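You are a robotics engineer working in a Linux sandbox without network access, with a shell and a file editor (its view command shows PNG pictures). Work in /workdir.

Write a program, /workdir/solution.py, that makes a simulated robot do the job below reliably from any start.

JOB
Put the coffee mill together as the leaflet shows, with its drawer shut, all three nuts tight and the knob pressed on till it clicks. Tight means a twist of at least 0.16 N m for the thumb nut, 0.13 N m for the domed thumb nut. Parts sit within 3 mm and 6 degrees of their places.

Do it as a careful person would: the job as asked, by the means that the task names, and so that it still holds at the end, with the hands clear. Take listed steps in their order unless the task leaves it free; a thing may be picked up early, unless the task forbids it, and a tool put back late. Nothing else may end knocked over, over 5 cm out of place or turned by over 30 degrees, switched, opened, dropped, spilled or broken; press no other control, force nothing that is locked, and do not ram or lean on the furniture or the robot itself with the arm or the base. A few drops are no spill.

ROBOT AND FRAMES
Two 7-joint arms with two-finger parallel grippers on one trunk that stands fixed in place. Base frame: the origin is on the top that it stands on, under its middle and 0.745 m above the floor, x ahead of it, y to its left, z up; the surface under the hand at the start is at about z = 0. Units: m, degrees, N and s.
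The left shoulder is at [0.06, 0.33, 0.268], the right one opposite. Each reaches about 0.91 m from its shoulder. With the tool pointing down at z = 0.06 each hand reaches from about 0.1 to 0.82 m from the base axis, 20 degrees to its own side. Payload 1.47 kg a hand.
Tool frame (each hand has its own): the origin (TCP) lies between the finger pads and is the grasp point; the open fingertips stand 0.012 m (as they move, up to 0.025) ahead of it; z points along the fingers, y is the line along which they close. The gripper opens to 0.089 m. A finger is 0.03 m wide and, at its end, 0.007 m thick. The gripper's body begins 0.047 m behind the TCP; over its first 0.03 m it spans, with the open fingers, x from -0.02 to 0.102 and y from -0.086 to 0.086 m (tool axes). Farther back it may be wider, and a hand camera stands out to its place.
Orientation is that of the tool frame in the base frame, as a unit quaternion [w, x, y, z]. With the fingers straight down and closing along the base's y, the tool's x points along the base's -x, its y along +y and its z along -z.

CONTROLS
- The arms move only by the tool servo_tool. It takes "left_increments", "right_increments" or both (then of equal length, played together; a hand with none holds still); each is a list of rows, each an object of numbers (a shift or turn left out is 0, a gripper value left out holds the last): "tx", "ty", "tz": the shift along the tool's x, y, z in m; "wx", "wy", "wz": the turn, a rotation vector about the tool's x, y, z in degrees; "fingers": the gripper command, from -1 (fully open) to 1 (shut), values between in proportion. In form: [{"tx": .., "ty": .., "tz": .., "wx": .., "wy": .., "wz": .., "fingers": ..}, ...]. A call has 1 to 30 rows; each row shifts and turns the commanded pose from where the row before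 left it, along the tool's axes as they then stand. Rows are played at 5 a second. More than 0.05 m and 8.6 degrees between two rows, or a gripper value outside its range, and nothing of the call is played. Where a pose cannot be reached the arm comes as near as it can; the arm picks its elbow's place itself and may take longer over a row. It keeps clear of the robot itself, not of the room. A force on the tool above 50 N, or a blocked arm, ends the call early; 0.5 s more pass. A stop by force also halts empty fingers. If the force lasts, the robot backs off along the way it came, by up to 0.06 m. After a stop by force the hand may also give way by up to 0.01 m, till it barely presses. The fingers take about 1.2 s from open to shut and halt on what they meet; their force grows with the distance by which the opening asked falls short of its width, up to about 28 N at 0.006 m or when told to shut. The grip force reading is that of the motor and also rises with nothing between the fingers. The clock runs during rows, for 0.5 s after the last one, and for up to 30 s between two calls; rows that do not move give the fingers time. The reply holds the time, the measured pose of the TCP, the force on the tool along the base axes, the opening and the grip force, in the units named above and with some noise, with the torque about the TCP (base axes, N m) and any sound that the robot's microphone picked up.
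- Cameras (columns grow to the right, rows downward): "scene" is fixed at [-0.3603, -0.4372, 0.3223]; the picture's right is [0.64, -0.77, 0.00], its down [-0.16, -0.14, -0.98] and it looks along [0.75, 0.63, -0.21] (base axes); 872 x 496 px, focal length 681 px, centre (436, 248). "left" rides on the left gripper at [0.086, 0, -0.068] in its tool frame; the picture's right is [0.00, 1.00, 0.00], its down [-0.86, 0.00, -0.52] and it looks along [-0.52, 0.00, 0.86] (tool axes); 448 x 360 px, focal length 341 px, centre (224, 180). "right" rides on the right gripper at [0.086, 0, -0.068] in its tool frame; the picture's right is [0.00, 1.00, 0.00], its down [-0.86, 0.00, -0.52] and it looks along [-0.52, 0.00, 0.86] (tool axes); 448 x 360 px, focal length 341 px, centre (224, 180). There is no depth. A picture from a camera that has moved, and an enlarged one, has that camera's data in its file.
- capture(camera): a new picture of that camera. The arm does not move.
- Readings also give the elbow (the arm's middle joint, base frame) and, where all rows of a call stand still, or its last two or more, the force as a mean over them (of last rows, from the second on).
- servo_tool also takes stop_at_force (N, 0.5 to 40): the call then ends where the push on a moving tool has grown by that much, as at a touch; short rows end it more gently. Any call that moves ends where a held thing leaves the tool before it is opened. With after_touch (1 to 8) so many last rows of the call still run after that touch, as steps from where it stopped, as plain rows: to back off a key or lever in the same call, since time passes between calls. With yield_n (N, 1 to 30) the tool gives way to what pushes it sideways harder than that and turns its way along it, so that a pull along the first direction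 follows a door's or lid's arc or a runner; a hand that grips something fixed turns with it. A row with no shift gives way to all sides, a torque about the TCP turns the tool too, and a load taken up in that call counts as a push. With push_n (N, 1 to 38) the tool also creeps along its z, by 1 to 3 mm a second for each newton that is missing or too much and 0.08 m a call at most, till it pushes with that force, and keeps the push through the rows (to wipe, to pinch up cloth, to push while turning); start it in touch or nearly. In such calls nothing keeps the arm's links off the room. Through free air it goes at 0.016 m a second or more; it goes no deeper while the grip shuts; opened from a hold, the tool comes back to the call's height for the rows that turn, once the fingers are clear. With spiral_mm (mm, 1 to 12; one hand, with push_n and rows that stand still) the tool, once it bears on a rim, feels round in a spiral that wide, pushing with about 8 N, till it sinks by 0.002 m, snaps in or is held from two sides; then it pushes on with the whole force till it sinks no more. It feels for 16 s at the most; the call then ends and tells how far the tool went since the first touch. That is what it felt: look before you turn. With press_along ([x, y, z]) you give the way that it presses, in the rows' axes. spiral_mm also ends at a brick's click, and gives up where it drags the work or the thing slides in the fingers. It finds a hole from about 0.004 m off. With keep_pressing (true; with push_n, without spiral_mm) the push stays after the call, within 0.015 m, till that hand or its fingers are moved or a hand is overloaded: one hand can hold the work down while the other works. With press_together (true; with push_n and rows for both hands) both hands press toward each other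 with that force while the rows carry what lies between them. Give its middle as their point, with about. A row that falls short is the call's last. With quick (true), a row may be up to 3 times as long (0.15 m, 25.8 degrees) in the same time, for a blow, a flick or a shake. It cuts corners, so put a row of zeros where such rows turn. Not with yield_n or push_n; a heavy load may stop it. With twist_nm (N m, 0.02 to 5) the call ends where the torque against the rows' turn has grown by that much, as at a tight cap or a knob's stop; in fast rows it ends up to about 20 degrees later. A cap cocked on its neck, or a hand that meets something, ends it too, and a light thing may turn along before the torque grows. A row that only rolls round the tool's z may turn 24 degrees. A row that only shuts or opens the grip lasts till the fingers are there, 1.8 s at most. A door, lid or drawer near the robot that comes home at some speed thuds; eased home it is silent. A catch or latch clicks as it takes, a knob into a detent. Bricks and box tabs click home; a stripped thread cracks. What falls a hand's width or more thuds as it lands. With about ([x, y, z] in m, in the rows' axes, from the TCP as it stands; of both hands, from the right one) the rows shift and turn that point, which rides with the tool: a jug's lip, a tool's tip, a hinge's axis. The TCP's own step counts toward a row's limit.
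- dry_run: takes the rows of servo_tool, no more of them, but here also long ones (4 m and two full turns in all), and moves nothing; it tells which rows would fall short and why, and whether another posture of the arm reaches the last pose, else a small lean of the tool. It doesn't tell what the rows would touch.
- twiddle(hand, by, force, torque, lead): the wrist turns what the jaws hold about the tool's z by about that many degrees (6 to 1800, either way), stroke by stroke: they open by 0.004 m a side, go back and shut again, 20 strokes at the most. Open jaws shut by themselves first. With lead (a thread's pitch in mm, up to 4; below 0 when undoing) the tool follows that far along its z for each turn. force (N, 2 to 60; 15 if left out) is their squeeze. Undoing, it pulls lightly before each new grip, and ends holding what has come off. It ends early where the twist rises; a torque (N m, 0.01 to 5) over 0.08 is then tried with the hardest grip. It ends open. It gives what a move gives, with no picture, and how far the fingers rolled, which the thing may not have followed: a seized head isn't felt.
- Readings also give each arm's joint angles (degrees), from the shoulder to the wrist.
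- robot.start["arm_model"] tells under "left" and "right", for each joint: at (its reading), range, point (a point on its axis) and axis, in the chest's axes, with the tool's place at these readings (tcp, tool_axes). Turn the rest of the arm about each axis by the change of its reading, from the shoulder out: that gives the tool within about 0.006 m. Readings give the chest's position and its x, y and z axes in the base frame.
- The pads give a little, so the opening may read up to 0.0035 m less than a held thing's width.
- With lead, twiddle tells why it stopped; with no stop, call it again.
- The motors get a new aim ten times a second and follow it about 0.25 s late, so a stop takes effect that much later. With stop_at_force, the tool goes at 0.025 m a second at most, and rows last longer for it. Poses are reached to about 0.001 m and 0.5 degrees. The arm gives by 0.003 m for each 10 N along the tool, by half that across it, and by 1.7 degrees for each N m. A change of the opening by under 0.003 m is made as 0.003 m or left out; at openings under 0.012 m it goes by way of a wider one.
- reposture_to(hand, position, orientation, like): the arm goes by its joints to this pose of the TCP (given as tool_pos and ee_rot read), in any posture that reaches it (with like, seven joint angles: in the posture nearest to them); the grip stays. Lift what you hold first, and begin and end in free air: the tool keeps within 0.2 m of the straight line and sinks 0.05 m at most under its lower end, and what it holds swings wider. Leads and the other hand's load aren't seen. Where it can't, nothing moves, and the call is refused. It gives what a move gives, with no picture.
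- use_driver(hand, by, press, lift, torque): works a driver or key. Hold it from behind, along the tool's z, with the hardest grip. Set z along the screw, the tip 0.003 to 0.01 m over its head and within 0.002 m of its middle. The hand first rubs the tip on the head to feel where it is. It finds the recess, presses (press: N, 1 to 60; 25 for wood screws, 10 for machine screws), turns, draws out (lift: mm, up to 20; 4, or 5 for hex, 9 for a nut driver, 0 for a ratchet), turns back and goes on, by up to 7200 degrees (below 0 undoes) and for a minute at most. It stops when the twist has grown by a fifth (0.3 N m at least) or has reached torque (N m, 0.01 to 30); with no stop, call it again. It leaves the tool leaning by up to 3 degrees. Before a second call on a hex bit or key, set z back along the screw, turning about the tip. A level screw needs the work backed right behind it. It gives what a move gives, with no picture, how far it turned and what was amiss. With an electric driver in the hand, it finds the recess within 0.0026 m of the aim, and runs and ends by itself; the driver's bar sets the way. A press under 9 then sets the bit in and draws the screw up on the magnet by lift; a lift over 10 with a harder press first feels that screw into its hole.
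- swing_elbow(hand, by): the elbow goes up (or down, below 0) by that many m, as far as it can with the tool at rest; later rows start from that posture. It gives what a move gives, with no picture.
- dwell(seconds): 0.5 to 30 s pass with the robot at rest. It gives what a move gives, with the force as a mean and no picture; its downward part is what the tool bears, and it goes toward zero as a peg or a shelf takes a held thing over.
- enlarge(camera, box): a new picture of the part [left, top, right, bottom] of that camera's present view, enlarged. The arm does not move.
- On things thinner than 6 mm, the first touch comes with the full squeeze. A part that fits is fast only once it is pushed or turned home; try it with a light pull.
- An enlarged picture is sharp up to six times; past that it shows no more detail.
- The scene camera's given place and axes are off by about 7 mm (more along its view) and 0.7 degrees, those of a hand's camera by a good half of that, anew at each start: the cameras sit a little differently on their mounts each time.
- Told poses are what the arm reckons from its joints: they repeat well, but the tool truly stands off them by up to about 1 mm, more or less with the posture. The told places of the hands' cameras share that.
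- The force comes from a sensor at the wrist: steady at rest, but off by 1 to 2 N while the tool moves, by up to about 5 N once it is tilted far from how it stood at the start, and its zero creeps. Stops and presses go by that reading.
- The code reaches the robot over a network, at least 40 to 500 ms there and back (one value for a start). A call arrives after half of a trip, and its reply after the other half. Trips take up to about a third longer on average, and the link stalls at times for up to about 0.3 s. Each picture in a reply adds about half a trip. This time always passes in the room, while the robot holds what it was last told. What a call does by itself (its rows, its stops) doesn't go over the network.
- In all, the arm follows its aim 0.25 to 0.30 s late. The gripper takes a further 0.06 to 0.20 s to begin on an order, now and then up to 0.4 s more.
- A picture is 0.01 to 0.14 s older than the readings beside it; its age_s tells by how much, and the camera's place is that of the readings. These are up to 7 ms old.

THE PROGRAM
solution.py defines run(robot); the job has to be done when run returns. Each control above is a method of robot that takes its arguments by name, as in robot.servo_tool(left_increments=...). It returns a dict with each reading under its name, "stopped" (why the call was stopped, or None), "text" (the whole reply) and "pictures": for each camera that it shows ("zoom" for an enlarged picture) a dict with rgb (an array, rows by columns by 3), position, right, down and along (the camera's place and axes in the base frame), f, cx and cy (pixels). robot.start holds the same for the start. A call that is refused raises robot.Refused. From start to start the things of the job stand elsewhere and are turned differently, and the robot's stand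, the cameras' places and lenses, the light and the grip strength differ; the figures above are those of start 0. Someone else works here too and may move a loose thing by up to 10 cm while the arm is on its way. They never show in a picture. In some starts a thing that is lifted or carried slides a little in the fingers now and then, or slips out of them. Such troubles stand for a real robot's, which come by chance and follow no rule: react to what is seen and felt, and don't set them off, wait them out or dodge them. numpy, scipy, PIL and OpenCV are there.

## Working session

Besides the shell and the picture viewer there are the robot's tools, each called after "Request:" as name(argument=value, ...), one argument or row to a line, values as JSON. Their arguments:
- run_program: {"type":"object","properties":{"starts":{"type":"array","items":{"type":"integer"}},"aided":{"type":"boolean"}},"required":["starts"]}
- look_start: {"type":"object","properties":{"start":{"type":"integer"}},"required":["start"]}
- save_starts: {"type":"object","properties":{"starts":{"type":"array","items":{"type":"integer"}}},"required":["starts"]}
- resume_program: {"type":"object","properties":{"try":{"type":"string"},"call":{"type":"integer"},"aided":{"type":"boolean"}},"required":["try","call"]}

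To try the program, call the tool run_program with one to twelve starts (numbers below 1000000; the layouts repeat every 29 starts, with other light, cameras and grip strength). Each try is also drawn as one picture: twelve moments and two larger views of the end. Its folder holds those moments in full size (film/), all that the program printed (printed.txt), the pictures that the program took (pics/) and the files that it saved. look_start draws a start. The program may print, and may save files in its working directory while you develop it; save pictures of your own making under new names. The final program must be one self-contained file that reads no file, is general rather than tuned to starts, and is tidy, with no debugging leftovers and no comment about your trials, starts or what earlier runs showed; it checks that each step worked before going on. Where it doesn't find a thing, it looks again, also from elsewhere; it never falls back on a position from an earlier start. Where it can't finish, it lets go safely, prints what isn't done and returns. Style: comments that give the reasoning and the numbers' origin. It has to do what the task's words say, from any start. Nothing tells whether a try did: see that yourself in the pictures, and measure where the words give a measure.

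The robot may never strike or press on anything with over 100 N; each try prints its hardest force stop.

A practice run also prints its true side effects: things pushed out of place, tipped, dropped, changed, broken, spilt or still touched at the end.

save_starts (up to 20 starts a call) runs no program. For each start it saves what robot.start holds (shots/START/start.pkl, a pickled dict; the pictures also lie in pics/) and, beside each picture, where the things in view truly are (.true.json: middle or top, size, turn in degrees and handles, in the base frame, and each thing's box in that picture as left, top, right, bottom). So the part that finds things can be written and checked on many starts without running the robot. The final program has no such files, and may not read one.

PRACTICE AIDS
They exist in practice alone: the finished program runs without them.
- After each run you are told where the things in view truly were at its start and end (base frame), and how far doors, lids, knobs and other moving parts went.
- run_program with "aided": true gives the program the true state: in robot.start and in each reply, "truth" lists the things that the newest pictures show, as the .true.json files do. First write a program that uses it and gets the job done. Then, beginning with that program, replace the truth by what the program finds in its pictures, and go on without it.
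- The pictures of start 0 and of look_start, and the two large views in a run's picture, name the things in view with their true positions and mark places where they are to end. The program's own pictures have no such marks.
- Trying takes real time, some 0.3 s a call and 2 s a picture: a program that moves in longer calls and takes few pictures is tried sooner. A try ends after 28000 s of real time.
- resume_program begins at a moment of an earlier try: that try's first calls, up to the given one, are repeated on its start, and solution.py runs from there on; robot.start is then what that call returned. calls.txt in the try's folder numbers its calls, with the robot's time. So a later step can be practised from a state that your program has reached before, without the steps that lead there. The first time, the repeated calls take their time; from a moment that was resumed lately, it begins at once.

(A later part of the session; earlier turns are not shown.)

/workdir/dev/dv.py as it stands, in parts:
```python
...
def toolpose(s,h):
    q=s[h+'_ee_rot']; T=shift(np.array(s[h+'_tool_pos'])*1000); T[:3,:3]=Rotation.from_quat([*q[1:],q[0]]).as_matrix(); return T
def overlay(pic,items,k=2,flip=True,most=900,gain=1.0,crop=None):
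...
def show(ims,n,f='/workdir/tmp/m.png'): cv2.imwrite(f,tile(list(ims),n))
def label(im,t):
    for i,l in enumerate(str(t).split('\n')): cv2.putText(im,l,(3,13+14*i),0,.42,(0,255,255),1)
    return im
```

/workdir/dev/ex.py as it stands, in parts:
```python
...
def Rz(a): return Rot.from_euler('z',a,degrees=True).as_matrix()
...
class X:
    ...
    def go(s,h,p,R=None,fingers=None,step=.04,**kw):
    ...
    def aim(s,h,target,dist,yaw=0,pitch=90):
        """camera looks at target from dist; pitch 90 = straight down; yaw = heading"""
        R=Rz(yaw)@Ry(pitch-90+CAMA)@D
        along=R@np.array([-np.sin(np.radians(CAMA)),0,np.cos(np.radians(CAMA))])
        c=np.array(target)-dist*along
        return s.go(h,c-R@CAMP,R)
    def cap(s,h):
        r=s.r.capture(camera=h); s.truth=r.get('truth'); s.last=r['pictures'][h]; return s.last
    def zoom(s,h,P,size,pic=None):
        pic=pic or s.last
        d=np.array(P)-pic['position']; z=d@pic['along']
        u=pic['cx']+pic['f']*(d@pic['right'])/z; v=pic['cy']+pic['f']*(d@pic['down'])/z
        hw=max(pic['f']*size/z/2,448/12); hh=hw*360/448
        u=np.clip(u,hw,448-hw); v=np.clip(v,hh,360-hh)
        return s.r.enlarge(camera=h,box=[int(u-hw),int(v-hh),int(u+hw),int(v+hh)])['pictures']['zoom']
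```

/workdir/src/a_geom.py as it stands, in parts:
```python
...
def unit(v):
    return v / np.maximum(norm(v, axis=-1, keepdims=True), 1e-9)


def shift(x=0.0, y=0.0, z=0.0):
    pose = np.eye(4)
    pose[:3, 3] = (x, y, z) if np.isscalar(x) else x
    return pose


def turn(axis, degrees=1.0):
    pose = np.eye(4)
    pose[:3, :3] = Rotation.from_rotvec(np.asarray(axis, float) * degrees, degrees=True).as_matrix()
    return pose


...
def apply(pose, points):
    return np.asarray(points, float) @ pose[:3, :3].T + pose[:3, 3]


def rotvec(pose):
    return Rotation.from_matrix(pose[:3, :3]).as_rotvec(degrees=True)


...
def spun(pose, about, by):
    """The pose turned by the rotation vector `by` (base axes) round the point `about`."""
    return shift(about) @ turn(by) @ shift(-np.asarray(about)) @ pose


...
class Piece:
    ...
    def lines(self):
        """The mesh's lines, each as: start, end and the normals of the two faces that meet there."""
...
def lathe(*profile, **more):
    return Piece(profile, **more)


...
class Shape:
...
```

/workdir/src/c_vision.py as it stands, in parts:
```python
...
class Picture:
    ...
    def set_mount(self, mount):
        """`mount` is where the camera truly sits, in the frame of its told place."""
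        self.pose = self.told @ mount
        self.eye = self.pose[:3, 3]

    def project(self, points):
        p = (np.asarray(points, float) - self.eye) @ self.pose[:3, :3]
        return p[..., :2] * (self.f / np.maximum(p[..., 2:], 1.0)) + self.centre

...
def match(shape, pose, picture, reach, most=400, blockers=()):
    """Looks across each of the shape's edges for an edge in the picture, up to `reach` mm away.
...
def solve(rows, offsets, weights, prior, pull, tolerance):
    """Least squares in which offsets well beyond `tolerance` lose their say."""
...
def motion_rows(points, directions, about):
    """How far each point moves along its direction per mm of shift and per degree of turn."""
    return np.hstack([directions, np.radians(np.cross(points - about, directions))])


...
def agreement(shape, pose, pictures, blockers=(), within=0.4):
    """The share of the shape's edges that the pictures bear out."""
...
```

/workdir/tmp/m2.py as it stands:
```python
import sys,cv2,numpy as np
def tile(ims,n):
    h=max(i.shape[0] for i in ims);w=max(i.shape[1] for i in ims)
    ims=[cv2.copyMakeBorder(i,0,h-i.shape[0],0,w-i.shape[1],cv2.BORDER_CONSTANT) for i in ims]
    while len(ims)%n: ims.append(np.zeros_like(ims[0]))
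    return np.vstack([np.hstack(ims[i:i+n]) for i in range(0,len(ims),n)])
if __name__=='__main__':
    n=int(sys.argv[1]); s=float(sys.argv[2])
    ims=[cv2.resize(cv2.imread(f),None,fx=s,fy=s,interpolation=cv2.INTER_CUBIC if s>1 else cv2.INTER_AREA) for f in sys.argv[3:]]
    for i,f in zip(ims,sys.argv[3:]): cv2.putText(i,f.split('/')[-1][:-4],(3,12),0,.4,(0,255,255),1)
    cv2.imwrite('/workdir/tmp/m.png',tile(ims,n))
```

View /workdir/tmp/m.png

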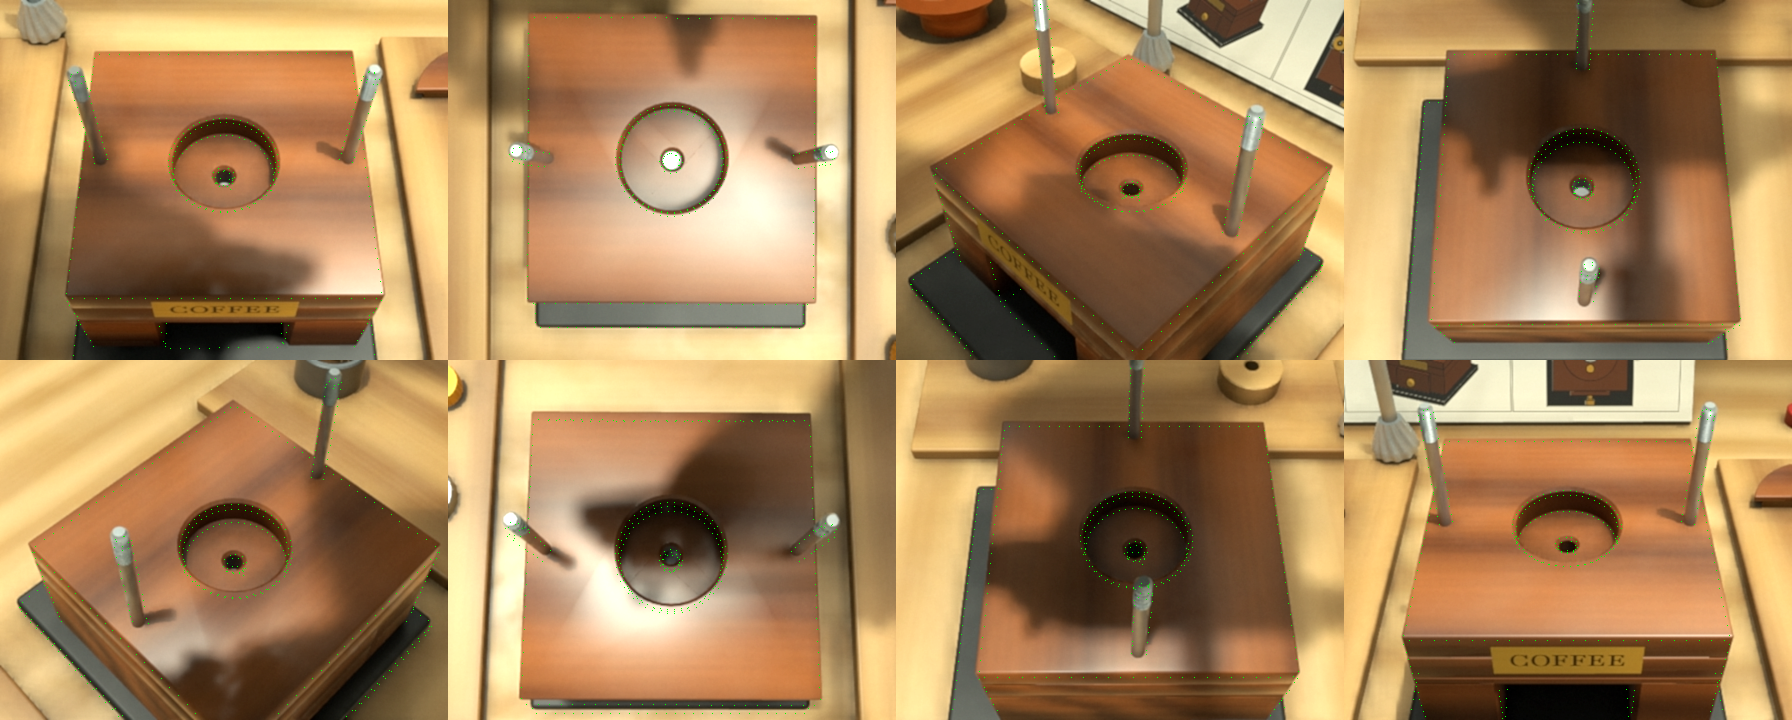

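```bash
cd /workdir; cat >> dev/dv.py <<'E'
from scipy.spatial import cKDTree
def shapefit(make,P,groups,free=None,reaches=(3,2,1.2,.8,.6,.5,.4),mounts=None,slack=(10,10,10,20,20,20),cell=.5,most=700,verbose=True,psig=3):
    """groups: list of [pose, pictures, (slack)]; mounts: dict key->4x4 to be refined (pictures have .key)"""
    P=dict(P); free=list(P) if free is None else free; keys=list(mounts or {})
    ng=len(groups); n=len(free)+6*ng+6*len(keys)
    firsts=[g[0].copy() for g in groups]
    for reach in reaches:
        S=Shape(*make(P),cell=cell)
        L0=np.concatenate([p.lines() for p in make(P)])
        cnt=np.ceil(norm(L0[:,1]-L0[:,0],axis=1)/(2.5*cell)).astype(int); sh=np.concatenate([(np.arange(k)+.5)/k for k in cnt])[:,None]
        def dense(L): L=np.repeat(L,cnt,0); return L[:,0]+sh*(L[:,1]-L[:,0])
        D0=dense(L0); tree=cKDTree(D0); dD=[]
        for k in free:
            L1=np.concatenate([p.lines() for p in make({**P,k:P[k]+.001})]); dD.append((dense(L1)-D0)/.001)
        R,O,W=[],[],[]
        prior=np.zeros(n); pull=np.zeros(n); prior[:len(free)]=1/psig**2
        for gi,g in enumerate(groups):
            pose,pics=g[:2]; mid=apply(pose,S.middle); o=len(free)+6*gi
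            prior[o:o+6]=1/np.array(g[2] if len(g)>2 else slack,float)**2
            pull[o:o+6]=prior[o:o+6]*np.r_[apply(firsts[gi],S.middle)-mid,rotvec(firsts[gi]@inv(pose))]
            for p in pics:
                x,d,off,c=match(S,pose,p,reach,most)
                if not len(x): continue
                r=np.zeros((len(x),n)); idx=tree.query(apply(inv(pose),x))[1]
                for j in range(len(free)): r[:,j]=((dD[j][idx]@pose[:3,:3].T)*d).sum(1)
                r[:,o:o+6]=motion_rows(x,d,mid)
                if keys:
                    m=len(free)+6*ng+6*keys.index(p.key); A=p.pose[:3,:3]
                    r[:,m:m+6]=-motion_rows((x-p.eye)@A,d@A,np.zeros(3))
                R.append(r);O.append(off);W.append(c)
        prior[len(free)+6*ng:]=np.tile([1/25]*3+[1]*3,len(keys))
        R,O,W=map(np.concatenate,(R,O,W))
        st=solve(R,O,W/(2*reach)**2,np.diag(prior),pull,.4*reach)
        for j,k in enumerate(free): P[k]+=st[j]
        for gi,g in enumerate(groups):
            s=st[len(free)+6*gi:][:6]; g[0]=shift(s[:3])@spun(g[0],apply(g[0],S.middle),s[3:])
        for ki,k in enumerate(keys):
            s=st[len(free)+6*ng+6*ki:][:6]; mounts[k]=mounts[k]@shift(s[:3])@turn(s[3:])
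        if keys:
            for g in groups:
                for p in g[1]: p.set_mount(mounts[p.key])
    if verbose:
        print({k:round(float(v),2) for k,v in P.items()}); e=np.abs(O-R@st)
        print('median resid',np.median(e[W>.5]).round(3),'clear',W.mean().round(2))
        for g in groups: print(' pose',g[0][:3,3],rotvec(g[0]))
        for k in keys: print(' mount',k,mounts[k][:3,3],rotvec(mounts[k]))
    return P,Shape(*make(P),cell=cell)
E
cat > tmp/cal1.py <<'E'
import sys; sys.path.insert(0,'/workdir/dev')
from dv import *
L=pickle.load(open('runs/007_start3/log.pkl','rb'))
def case(p):
    post=lambda y: lathe((0,p['top']),(p['pr'],p['top']),(p['pr'],p['ph']-1),(p['pr']-1,p['ph']),(0,p['ph']),at=shift(0,y,0))
    return (box(p['pf'],p['pb'],-p['pb'],p['pb'],0,p['pl']),box(-p['a'],p['a'],-p['a'],p['a'],p['pl'],p['top']),
      box(-p['a']-.1,40,-p['dw'],p['dw'],p['pl'],p['dh'],hole=True),
      lathe((0,p['top']+.1),(p['r1'],p['top']+.1),(p['r2'],p['top']-p['r1']+p['r2']),(p['r2'],p['fl']),(p['h1'],p['fl']),(p['h2'],p['fl']-1.2),(p['h2'],p['fl']-8),(0,p['fl']-8),hole=True),
      post(p['py']),post(-p['py']))
P=dict(top=80,pl=10,a=64,dw=29,dh=47,r1=25,r2=23.5,fl=68,h1=5.3,h2=4,py=55,pr=3,ph=142,pf=-90,pb=74)
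groups=[];M={}
for hand in('left','right'):
    pics=[Picture(p,toolpose(s,h),np.eye(4)) for n,h,p,s in L if n in('calz','cal') and h==hand]
    for p in pics: p.key=hand
    M[hand]=np.eye(4); groups.append([shift(348,90,0),pics,(10,10,.3,.3,.3,5)])
P,S=shapefit(case,P,groups,free=[],mounts=M,cell=2,reaches=(6,4,3,2,1.5))
P,S=shapefit(case,P,groups,mounts=M,cell=1.5,reaches=(2,1.5,1.2,1,.8,.8,.6))
for g in groups:
    for p in g[1][1::2]:
        q=fit(S,g[0],[p],reaches=(1.5,1,.7),slack=(3,3,3,.01,.01,.01)); print((apply(q,[0,0,80])-apply(g[0],[0,0,80]))@p.pose[:3,:3],round(agreement(S,q,[p]),2),end=' | ')
pickle.dump(M,open('tmp/mount3.pkl','wb'))
show([overlay(groups[g][1][i],[(S,groups[g][0])],2,gain=1.3,most=2000) for g,i in[(0,15),(0,5),(1,5),(1,15)]],2)
E
time python3 tmp/cal1.py
```

```text
{'top': 80.0, 'pl': 10.0, 'a': 64.0, 'dw': 29.0, 'dh': 47.0, 'r1': 25.0, 'r2': 23.5, 'fl': 68.0, 'h1': 5.3, 'h2': 4.0, 'py': 55.0, 'pr': 3.0, 'ph': 142.0, 'pf': -90.0, 'pb': 74.0}
median resid 0.321 clear 0.96
 pose [346.95  89.73   0.07] [-0.06  0.11 -0.04]
 pose [346.88  90.67  -0.17] [-0.01  0.16  0.1 ]
 mount left [ 0.53 -3.89  2.56] [-0.35 -0.06  0.01]
 mount right [ 2.75 -2.6  -0.15] [ 0.01  0.06 -0.25]
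{'top': 79.83, 'pl': 4.44, 'a': 66.77, 'dw': 32.05, 'dh': 47.01, 'r1': 26.08, 'r2': 24.54, 'fl': 65.86, 'h1': 5.74, 'h2': 4.1, 'py': 57.6, 'pr': 2.83, 'ph': 145.12, 'pf': -94.11, 'pb': 77.37}
median resid 0.253 clear 0.95
 pose [347.18  89.62   0.32] [-0.1   0.14 -0.11]
 pose [347.08  90.54  -0.26] [-0.1   0.23  0.2 ]
 mount left [ 1.06 -4.51 -9.96] [-0.41 -0.16  0.09]
 mount right [  2.42  -3.3  -12.45] [-0.06  0.13 -0.4 ]
[0.03 0.16 0.61] 0.78 | [-0.07 -0.07 -0.01] 0.78 | [-0.02  0.29 -0.94] 0.69 | [ 0.07 -0.15  0.12] 0.83 | [0.05 0.11 0.37] 0.73 | [ 0.05  0.01 -0.83] 0.84 | [-0.11  0.21  0.02] 0.84 | [0.07 0.01 0.29] 0.82 | [0.17 0.06 0.47] 0.81 | [-0.06  0.09 -0.27] 0.83 | [ 0.05 -0.03 -0.66] 0.77 | [-0.03  0.02  0.46] 0.82 | [0.01 0.33 0.6 ] 0.8 | [-0.13 -0.09 -0.99] 0.9 | [0.04 0.02 0.22] 0.86 | [-0.17 -0.08  0.51] 0.78 | 
real	0m7.500s
user	0m8.769s
sys	0m0.192s
```

View /workdir/tmp/m.png

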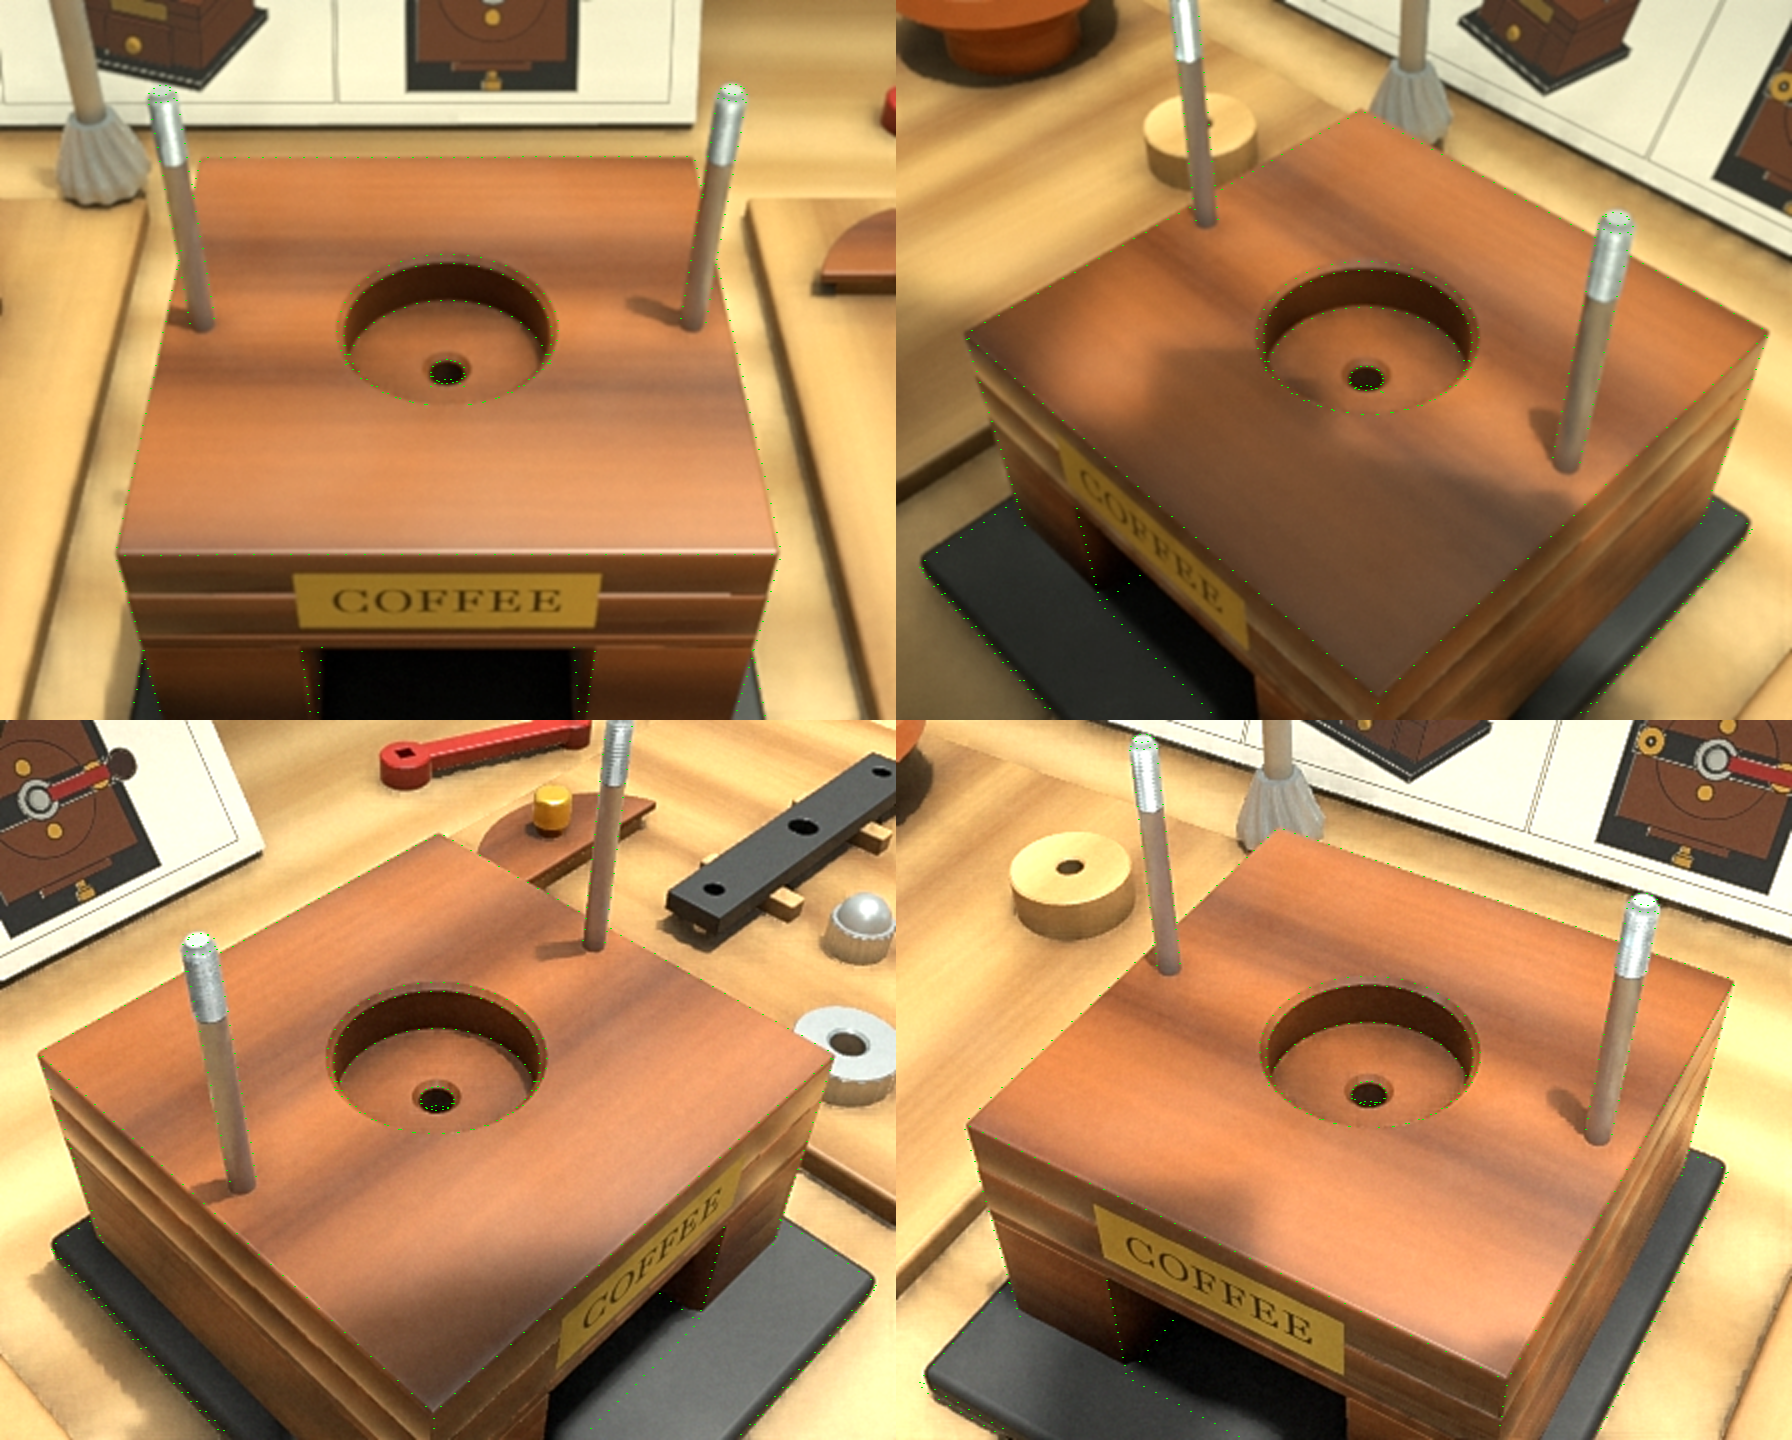

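```bash
cd /workdir; sed -i 's/P,S=shapefit(case,P,groups,mounts=M,cell=1.5/P,S=shapefit(case,P,groups,free=[k for k in P if k not in ("pf","pb","ph","py")],mounts=M,cell=1.5/' tmp/cal1.py; python3 tmp/cal1.py; cat > tmp/rect.py <<'E'
import sys; sys.path.insert(0,'/workdir/dev')
from dv import *
def rect(pic,T,xr,yr,k,gain=1,step=10,gamma=1):
    """plane z=0 of frame T; x right, y up"""
    xs=np.arange(xr[0],xr[1],1/k); ys=np.arange(yr[1],yr[0],-1/k)
    G=np.stack(np.meshgrid(xs,ys,0),-1)[:,:,0]
    px=pic.project(apply(T,G)).astype(np.float32)
    im=(np.clip((cv2.remap(pic.rgb[:,:,::-1],px,None,cv2.INTER_CUBIC)/255*gain)**gamma,0,1)*255).astype(np.uint8)
    ov=im.copy()
    for x in range(int(np.ceil(xr[0]/step))*step,xr[1],step):
        u=int(round((x-xr[0])*k)); cv2.line(ov,(u,0),(u,im.shape[0]),(255,255,0),1)
    for y in range(int(np.ceil(yr[0]/step))*step,yr[1],step):
        v=int(round((yr[1]-y)*k)); cv2.line(ov,(0,v),(im.shape[1],v),(255,255,0),1)
    im=cv2.addWeighted(im,.7,ov,.3,0)
    for x in range(int(np.ceil(xr[0]/step))*step,xr[1],step*(2 if k*step<30 else 1)): cv2.putText(im,str(x),(int((x-xr[0])*k)-8,10),0,.35,(0,255,255),1)
    for y in range(int(np.ceil(yr[0]/step))*step,yr[1],step): cv2.putText(im,str(y),(0,int((yr[1]-y)*k)+3),0,.35,(0,255,255),1)
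    return im
if __name__=='__main__':
    L=pickle.load(open('runs/007_start3/log.pkl','rb')); M=pickle.load(open('tmp/mount3.pkl','rb'))
    ims=[]
    G=[(n,Picture(p,toolpose(s,h),M[h]),toolpose(s,'left')) for n,h,p,s in L if n in('grip','gripw')]
    F=np.eye(4);F[:3,:3]=np.column_stack([Y,Z,X]); Sd=np.eye(4);Sd[:3,:3]=np.column_stack([X,Z,-Y])
    for i in(0,2,3): ims.append(rect(G[i][1],G[i][2]@shift(6,0,0)@F,(-10,100),(-100,35),4.5,gamma=.6))
    ims.append(rect(G[1][1],G[1][2]@F,(-80,100),(-210,35),2.5,gamma=.6))
    ims.append(rect(G[7][1],G[7][2]@Sd,(-70,40),(-100,35),4.5,gamma=.6))
    ims.append(rect(G[5][1],G[5][2]@Sd,(-70,120),(-210,35),2.5,gamma=.6))
    show(ims,3)
E
python3 tmp/rect.py
```

```text
{'top': 80.0, 'pl': 10.0, 'a': 64.0, 'dw': 29.0, 'dh': 47.0, 'r1': 25.0, 'r2': 23.5, 'fl': 68.0, 'h1': 5.3, 'h2': 4.0, 'py': 55.0, 'pr': 3.0, 'ph': 142.0, 'pf': -90.0, 'pb': 74.0}
median resid 0.321 clear 0.96
 pose [346.95  89.73   0.07] [-0.06  0.11 -0.04]
 pose [346.88  90.67  -0.17] [-0.01  0.16  0.1 ]
 mount left [ 0.53 -3.89  2.56] [-0.35 -0.06  0.01]
 mount right [ 2.75 -2.6  -0.15] [ 0.01  0.06 -0.25]
{'top': 79.94, 'pl': 7.89, 'a': 63.78, 'dw': 30.71, 'dh': 47.26, 'r1': 24.93, 'r2': 23.43, 'fl': 66.64, 'h1': 5.54, 'h2': 3.91, 'py': 55.0, 'pr': 2.7, 'ph': 142.0, 'pf': -90.0, 'pb': 74.0}
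median resid 0.236 clear 0.95
 pose [346.86  89.65   0.3 ] [-0.11  0.16 -0.07]
 pose [346.69  90.63  -0.36] [-0.05  0.28  0.14]
 mount left [ 0.86 -4.3   3.45] [-0.42 -0.13  0.06]
 mount right [ 2.58 -3.    1.22] [-0.04  0.08 -0.33]
[0.04 0.08 0.16] 0.8 | [-0.11 -0.07 -0.28] 0.78 | [-0.03  0.19  0.17] 0.68 | [ 0.07 -0.13 -0.13] 0.84 | [ 0.08  0.08 -0.02] 0.7 | [-0.04  0.08 -0.33] 0.79 | [-0.17  0.13 -0.16] 0.82 | [ 0.06 -0.07 -0.25] 0.81 | [0.19 0.12 0.15] 0.82 | [-0.1   0.04 -0.42] 0.81 | [ 0.04 -0.1   0.25] 0.74 | [-0.05  0.09  0.44] 0.84 | [0.01 0.35 0.26] 0.75 | [-0.15 -0.02 -0.43] 0.8 | [0.06 0.1  0.14] 0.87 | [-0.11 -0.13  0.11] 0.76 | 
```

View /workdir/tmp/m.png

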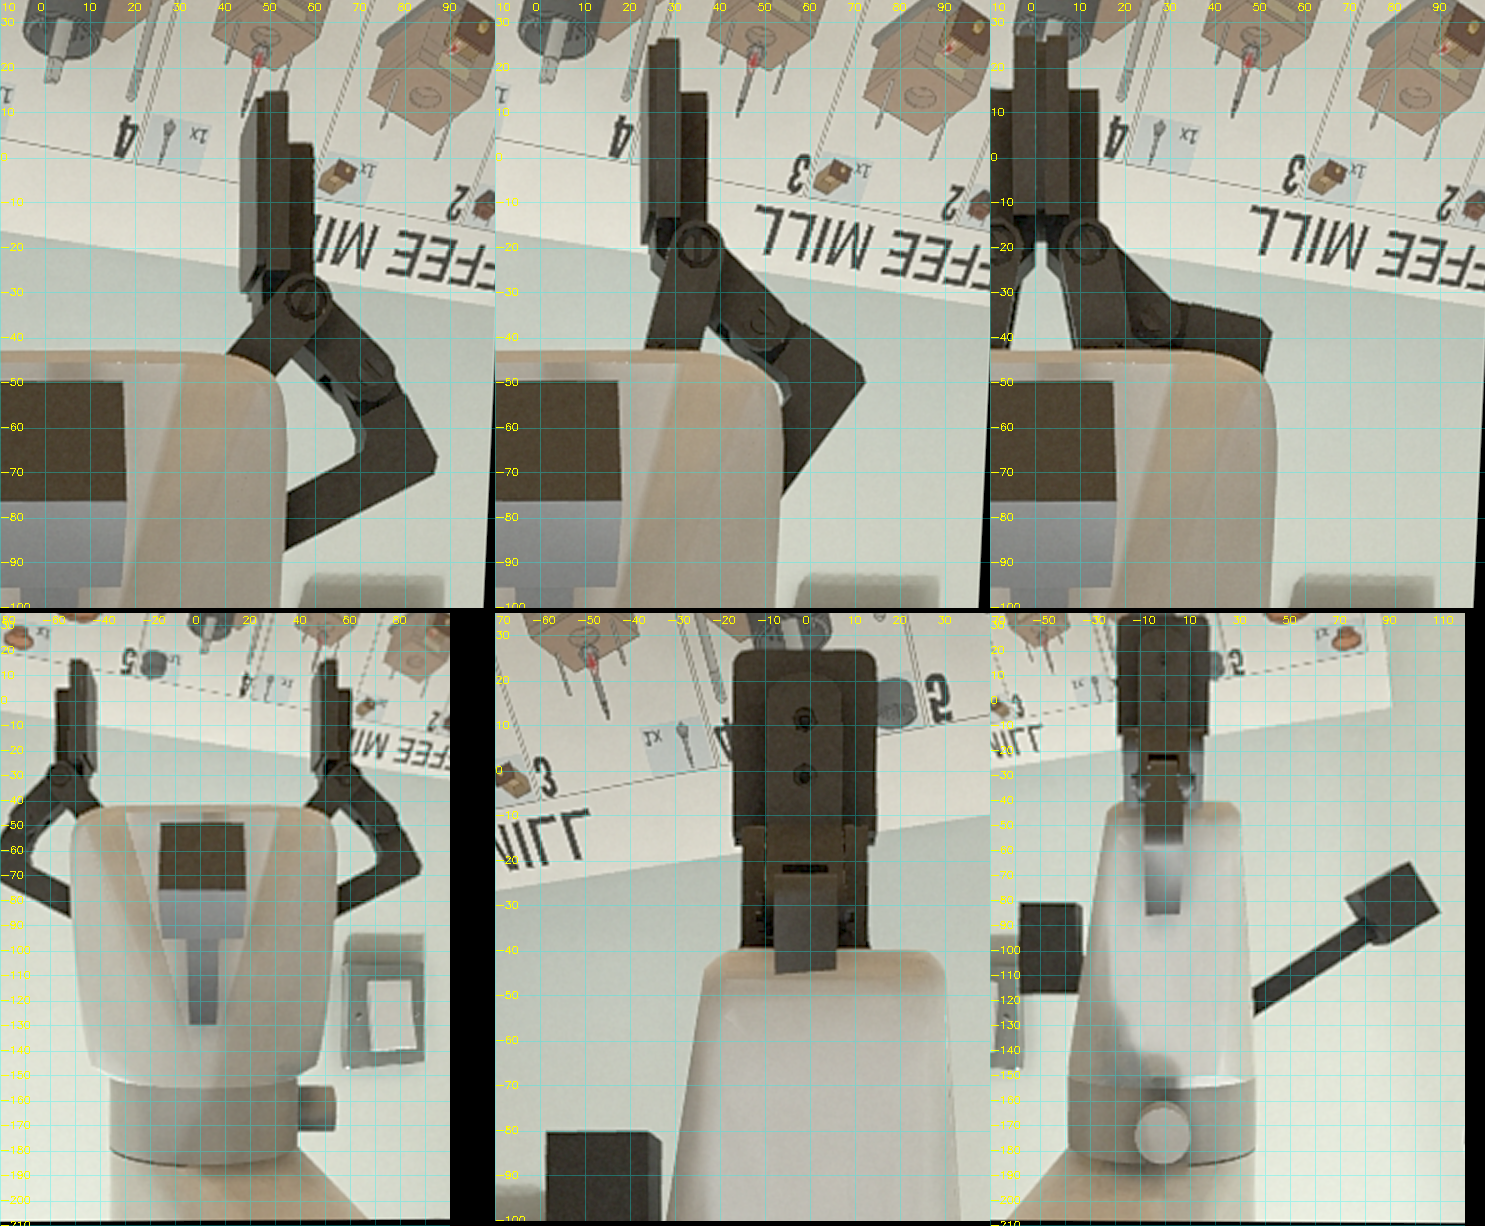

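```bash
cd /workdir
cat > solution.py <<'E'
import sys; sys.path.insert(0,'/workdir/dev')
from ex import *
def run(robot):
    x=X(robot); log=[]
    def shots(h,name,c,size,views,d=.2):
        for yaw,pitch in views:
            x.aim(h,c,d,yaw,pitch); x.go(h,*x.pose(h)); p=x.cap(h); z=x.zoom(h,c,size); log.append((name,z,h))
    x.go('right',[.3,-.35,.3])
    shots('left','spindle',[.492,.205,.056],.16,[(30,50),(90,45),(100,25)],.3)
    shots('left','spindleb',[.492,.205,.02],.06,[(90,25)],.3)
    shots('left','spindlet',[.492,.205,.1],.06,[(90,15)],.3)
    x.go('left',[.3,.3,.3],D)
    shots('left','hopper',[.425,.365,.031],.13,[(30,25),(90,45)],.3)
    shots('left','ring',[.263,.268,.024],.08,[(100,40)],.3)
    shots('left','drawer',[.215,.396,.03],.17,[(150,35),(240,30),(200,60)],.28)
    x.go('left',[.3,.35,.3],Rz(120)@D)
    x.go('left',[.3,.35,.3],D)
    shots('left','case',[.29,.09,.04],.14,[(0,40)],.25)
    x.go('left',[.3,.35,.3],D)
    shots('right','lid',[.45,-.068,.024],.11,[(0,25),(-90,30),(-150,40)],.26)
    x.go('right',[.35,-.2,.3],Rz(-60)@D)
    shots('right','crank',[.525,-.116,.012],.12,[(-30,30),(-90,45)],.26)
    shots('right','nut',[.245,-.04,.017],.05,[(-90,22)],.28)
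    shots('right','wheel',[.308,-.045,.016],.06,[(-80,25)],.28)
    shots('right','dome',[.337,-.102,.02],.05,[(-110,25)],.28)
    shots('right','bridge',[.38,-.13,.022],.15,[(-50,30)],.28)
    pickle.dump(log,open('log.pkl','wb'))
E
```

```text
(no output)
```

Request:
run_program(
  starts=[3],
)

```text
start 3: the program ran to its end; ended at 96 s after 90 calls; force stops 0; side effects: none; picture: runs/008_start3/film.png
truly, at the start (base frame, m): mill case middle [0.34, 0.09, 0.071], turned -90.0 degrees; grounds drawer middle [0.215, 0.396, 0.03], turned 154.0 degrees; burr spindle middle [0.492, 0.205, 0.056], turned -104.0 degrees; burr ring middle [0.263, 0.268, 0.024], turned 77.0 degrees; copper hopper middle [0.425, 0.365, 0.031], turned -90.0 degrees; bridge bar middle [0.38, -0.13, 0.022], turned -90.0 degrees; half lid middle [0.45, -0.068, 0.024], turned -90.0 degrees; half lid middle [0.498, -0.235, 0.02], turned -27.0 degrees; notched wheel middle [0.308, -0.045, 0.016], turned -90.0 degrees; mill crank middle [0.525, -0.116, 0.012], turned -112.0 degrees; thumb nut middle [0.245, -0.04, 0.017], turned -90.0 degrees; thumb nut middle [0.225, -0.102, 0.017], turned -124.0 degrees; crank knob middle [0.279, -0.176, 0.024], turned 95.0 degrees; domed thumb nut middle [0.337, -0.102, 0.02], turned -34.0 degrees; hopper board middle [0.35, 0.31, 0.013], turned -90.0 degrees; crank board middle [0.35, -0.13, 0.009], turned -90.0 degrees
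truly, at the end (base frame, m): mill case middle [0.335, 0.088, 0.071], turned -93.0 degrees; grounds drawer middle [0.215, 0.396, 0.03], turned 154.0 degrees; burr spindle middle [0.492, 0.205, 0.056], turned -104.0 degrees; burr ring middle [0.263, 0.268, 0.024], turned 77.0 degrees; copper hopper middle [0.425, 0.365, 0.031], turned -90.0 degrees; bridge bar middle [0.38, -0.13, 0.022], turned -90.0 degrees; half lid middle [0.45, -0.068, 0.024], turned -90.0 degrees; half lid middle [0.498, -0.235, 0.02], turned -27.0 degrees; notched wheel middle [0.308, -0.045, 0.016], turned -90.0 degrees; mill crank middle [0.525, -0.116, 0.012], turned -112.0 degrees; thumb nut middle [0.245, -0.04, 0.017], turned -90.0 degrees; thumb nut middle [0.225, -0.102, 0.017], turned -124.0 degrees; crank knob middle [0.279, -0.176, 0.024], turned 95.0 degrees; domed thumb nut middle [0.337, -0.102, 0.02], turned -34.0 degrees; crank board middle [0.35, -0.13, 0.009], turned -90.0 degrees; hopper board middle [0.35, 0.31, 0.013], turned -90.0 degrees
off by 0.002083554343687443 8
right_gripper_force: 0.0
right_joint angles: [64.5, 37.7, 11.0, 83.6, -15.6, 95.5, -10.9]
right_elbow: [0.146, -0.1269, 0.4681]
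right joints allow a turn about the tool's z of: [210.0, -180.0]
chest position: [0.0002, -0.0001, 0.2682]
chest axes: [[1.0, 0.0, 0.0], [0.0, 1.0, 0.0], [0.0, 0.0, 1.0]]
```

```bash
cd /workdir; cat > tmp/parts1.py <<'E'
import sys; sys.path.insert(0,'/workdir/dev'); sys.path.insert(0,'/workdir/tmp')
from dv import *
from rect import rect
M=pickle.load(open('tmp/mount3.pkl','rb'))
A=pickle.load(open('runs/005_start3/log.pkl','rb')); B=pickle.load(open('runs/008_start3/log.pkl','rb'))
PA={}
for i,(n,z,t) in enumerate(A): PA.setdefault(n,[]).append(Picture(z,None,M['left' if i<14 else 'right']))
for n,z,h in B: PA.setdefault(n,[]).append(Picture(z,None,M[h]))
def side(pic,c):
    d=unit((np.array(c)-pic.eye)*[1,1,0]); T=shift(c[0],c[1],0); T[:3,:3]=np.column_stack([np.cross(d,Z),Z,-d]); return T
if __name__=='__main__':
    ims=[]
    def sd(n,i,c,xr,yr,k,step=5): p=PA[n][i]; ims.append(label(rect(p,side(p,c),xr,yr,k,step=step,gamma=.7),'\n'+n))
    sd('spindleb',0,[492,205,20],(-22,22),(-8,45),9)
    sd('spindlet',0,[492,205,100],(-22,22),(72,125),9)
    sd('hopper',2,[425,365,30],(-55,55),(-10,85),5)
    sd('nut',2,[245,-40,17],(-20,20),(0,40),11)
    sd('dome',2,[337,-102,20],(-20,20),(0,40),11)
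    sd('lid',4,[450,-68,20],(-55,55),(-10,60),5)
    sd('lid',5,[450,-68,20],(-30,30),(-10,60),7)
    sd('crank',2,[525,-116,12],(-55,55),(-20,50),5)
    for p in PA['drawer'][2:]+PA['case'][-1:]: ims.append((255*(p.rgb[::-1,::-1,::-1]/255)**.7).astype(np.uint8))
    show(ims,4)
E
python3 tmp/parts1.py
```

```text
(no output)
```

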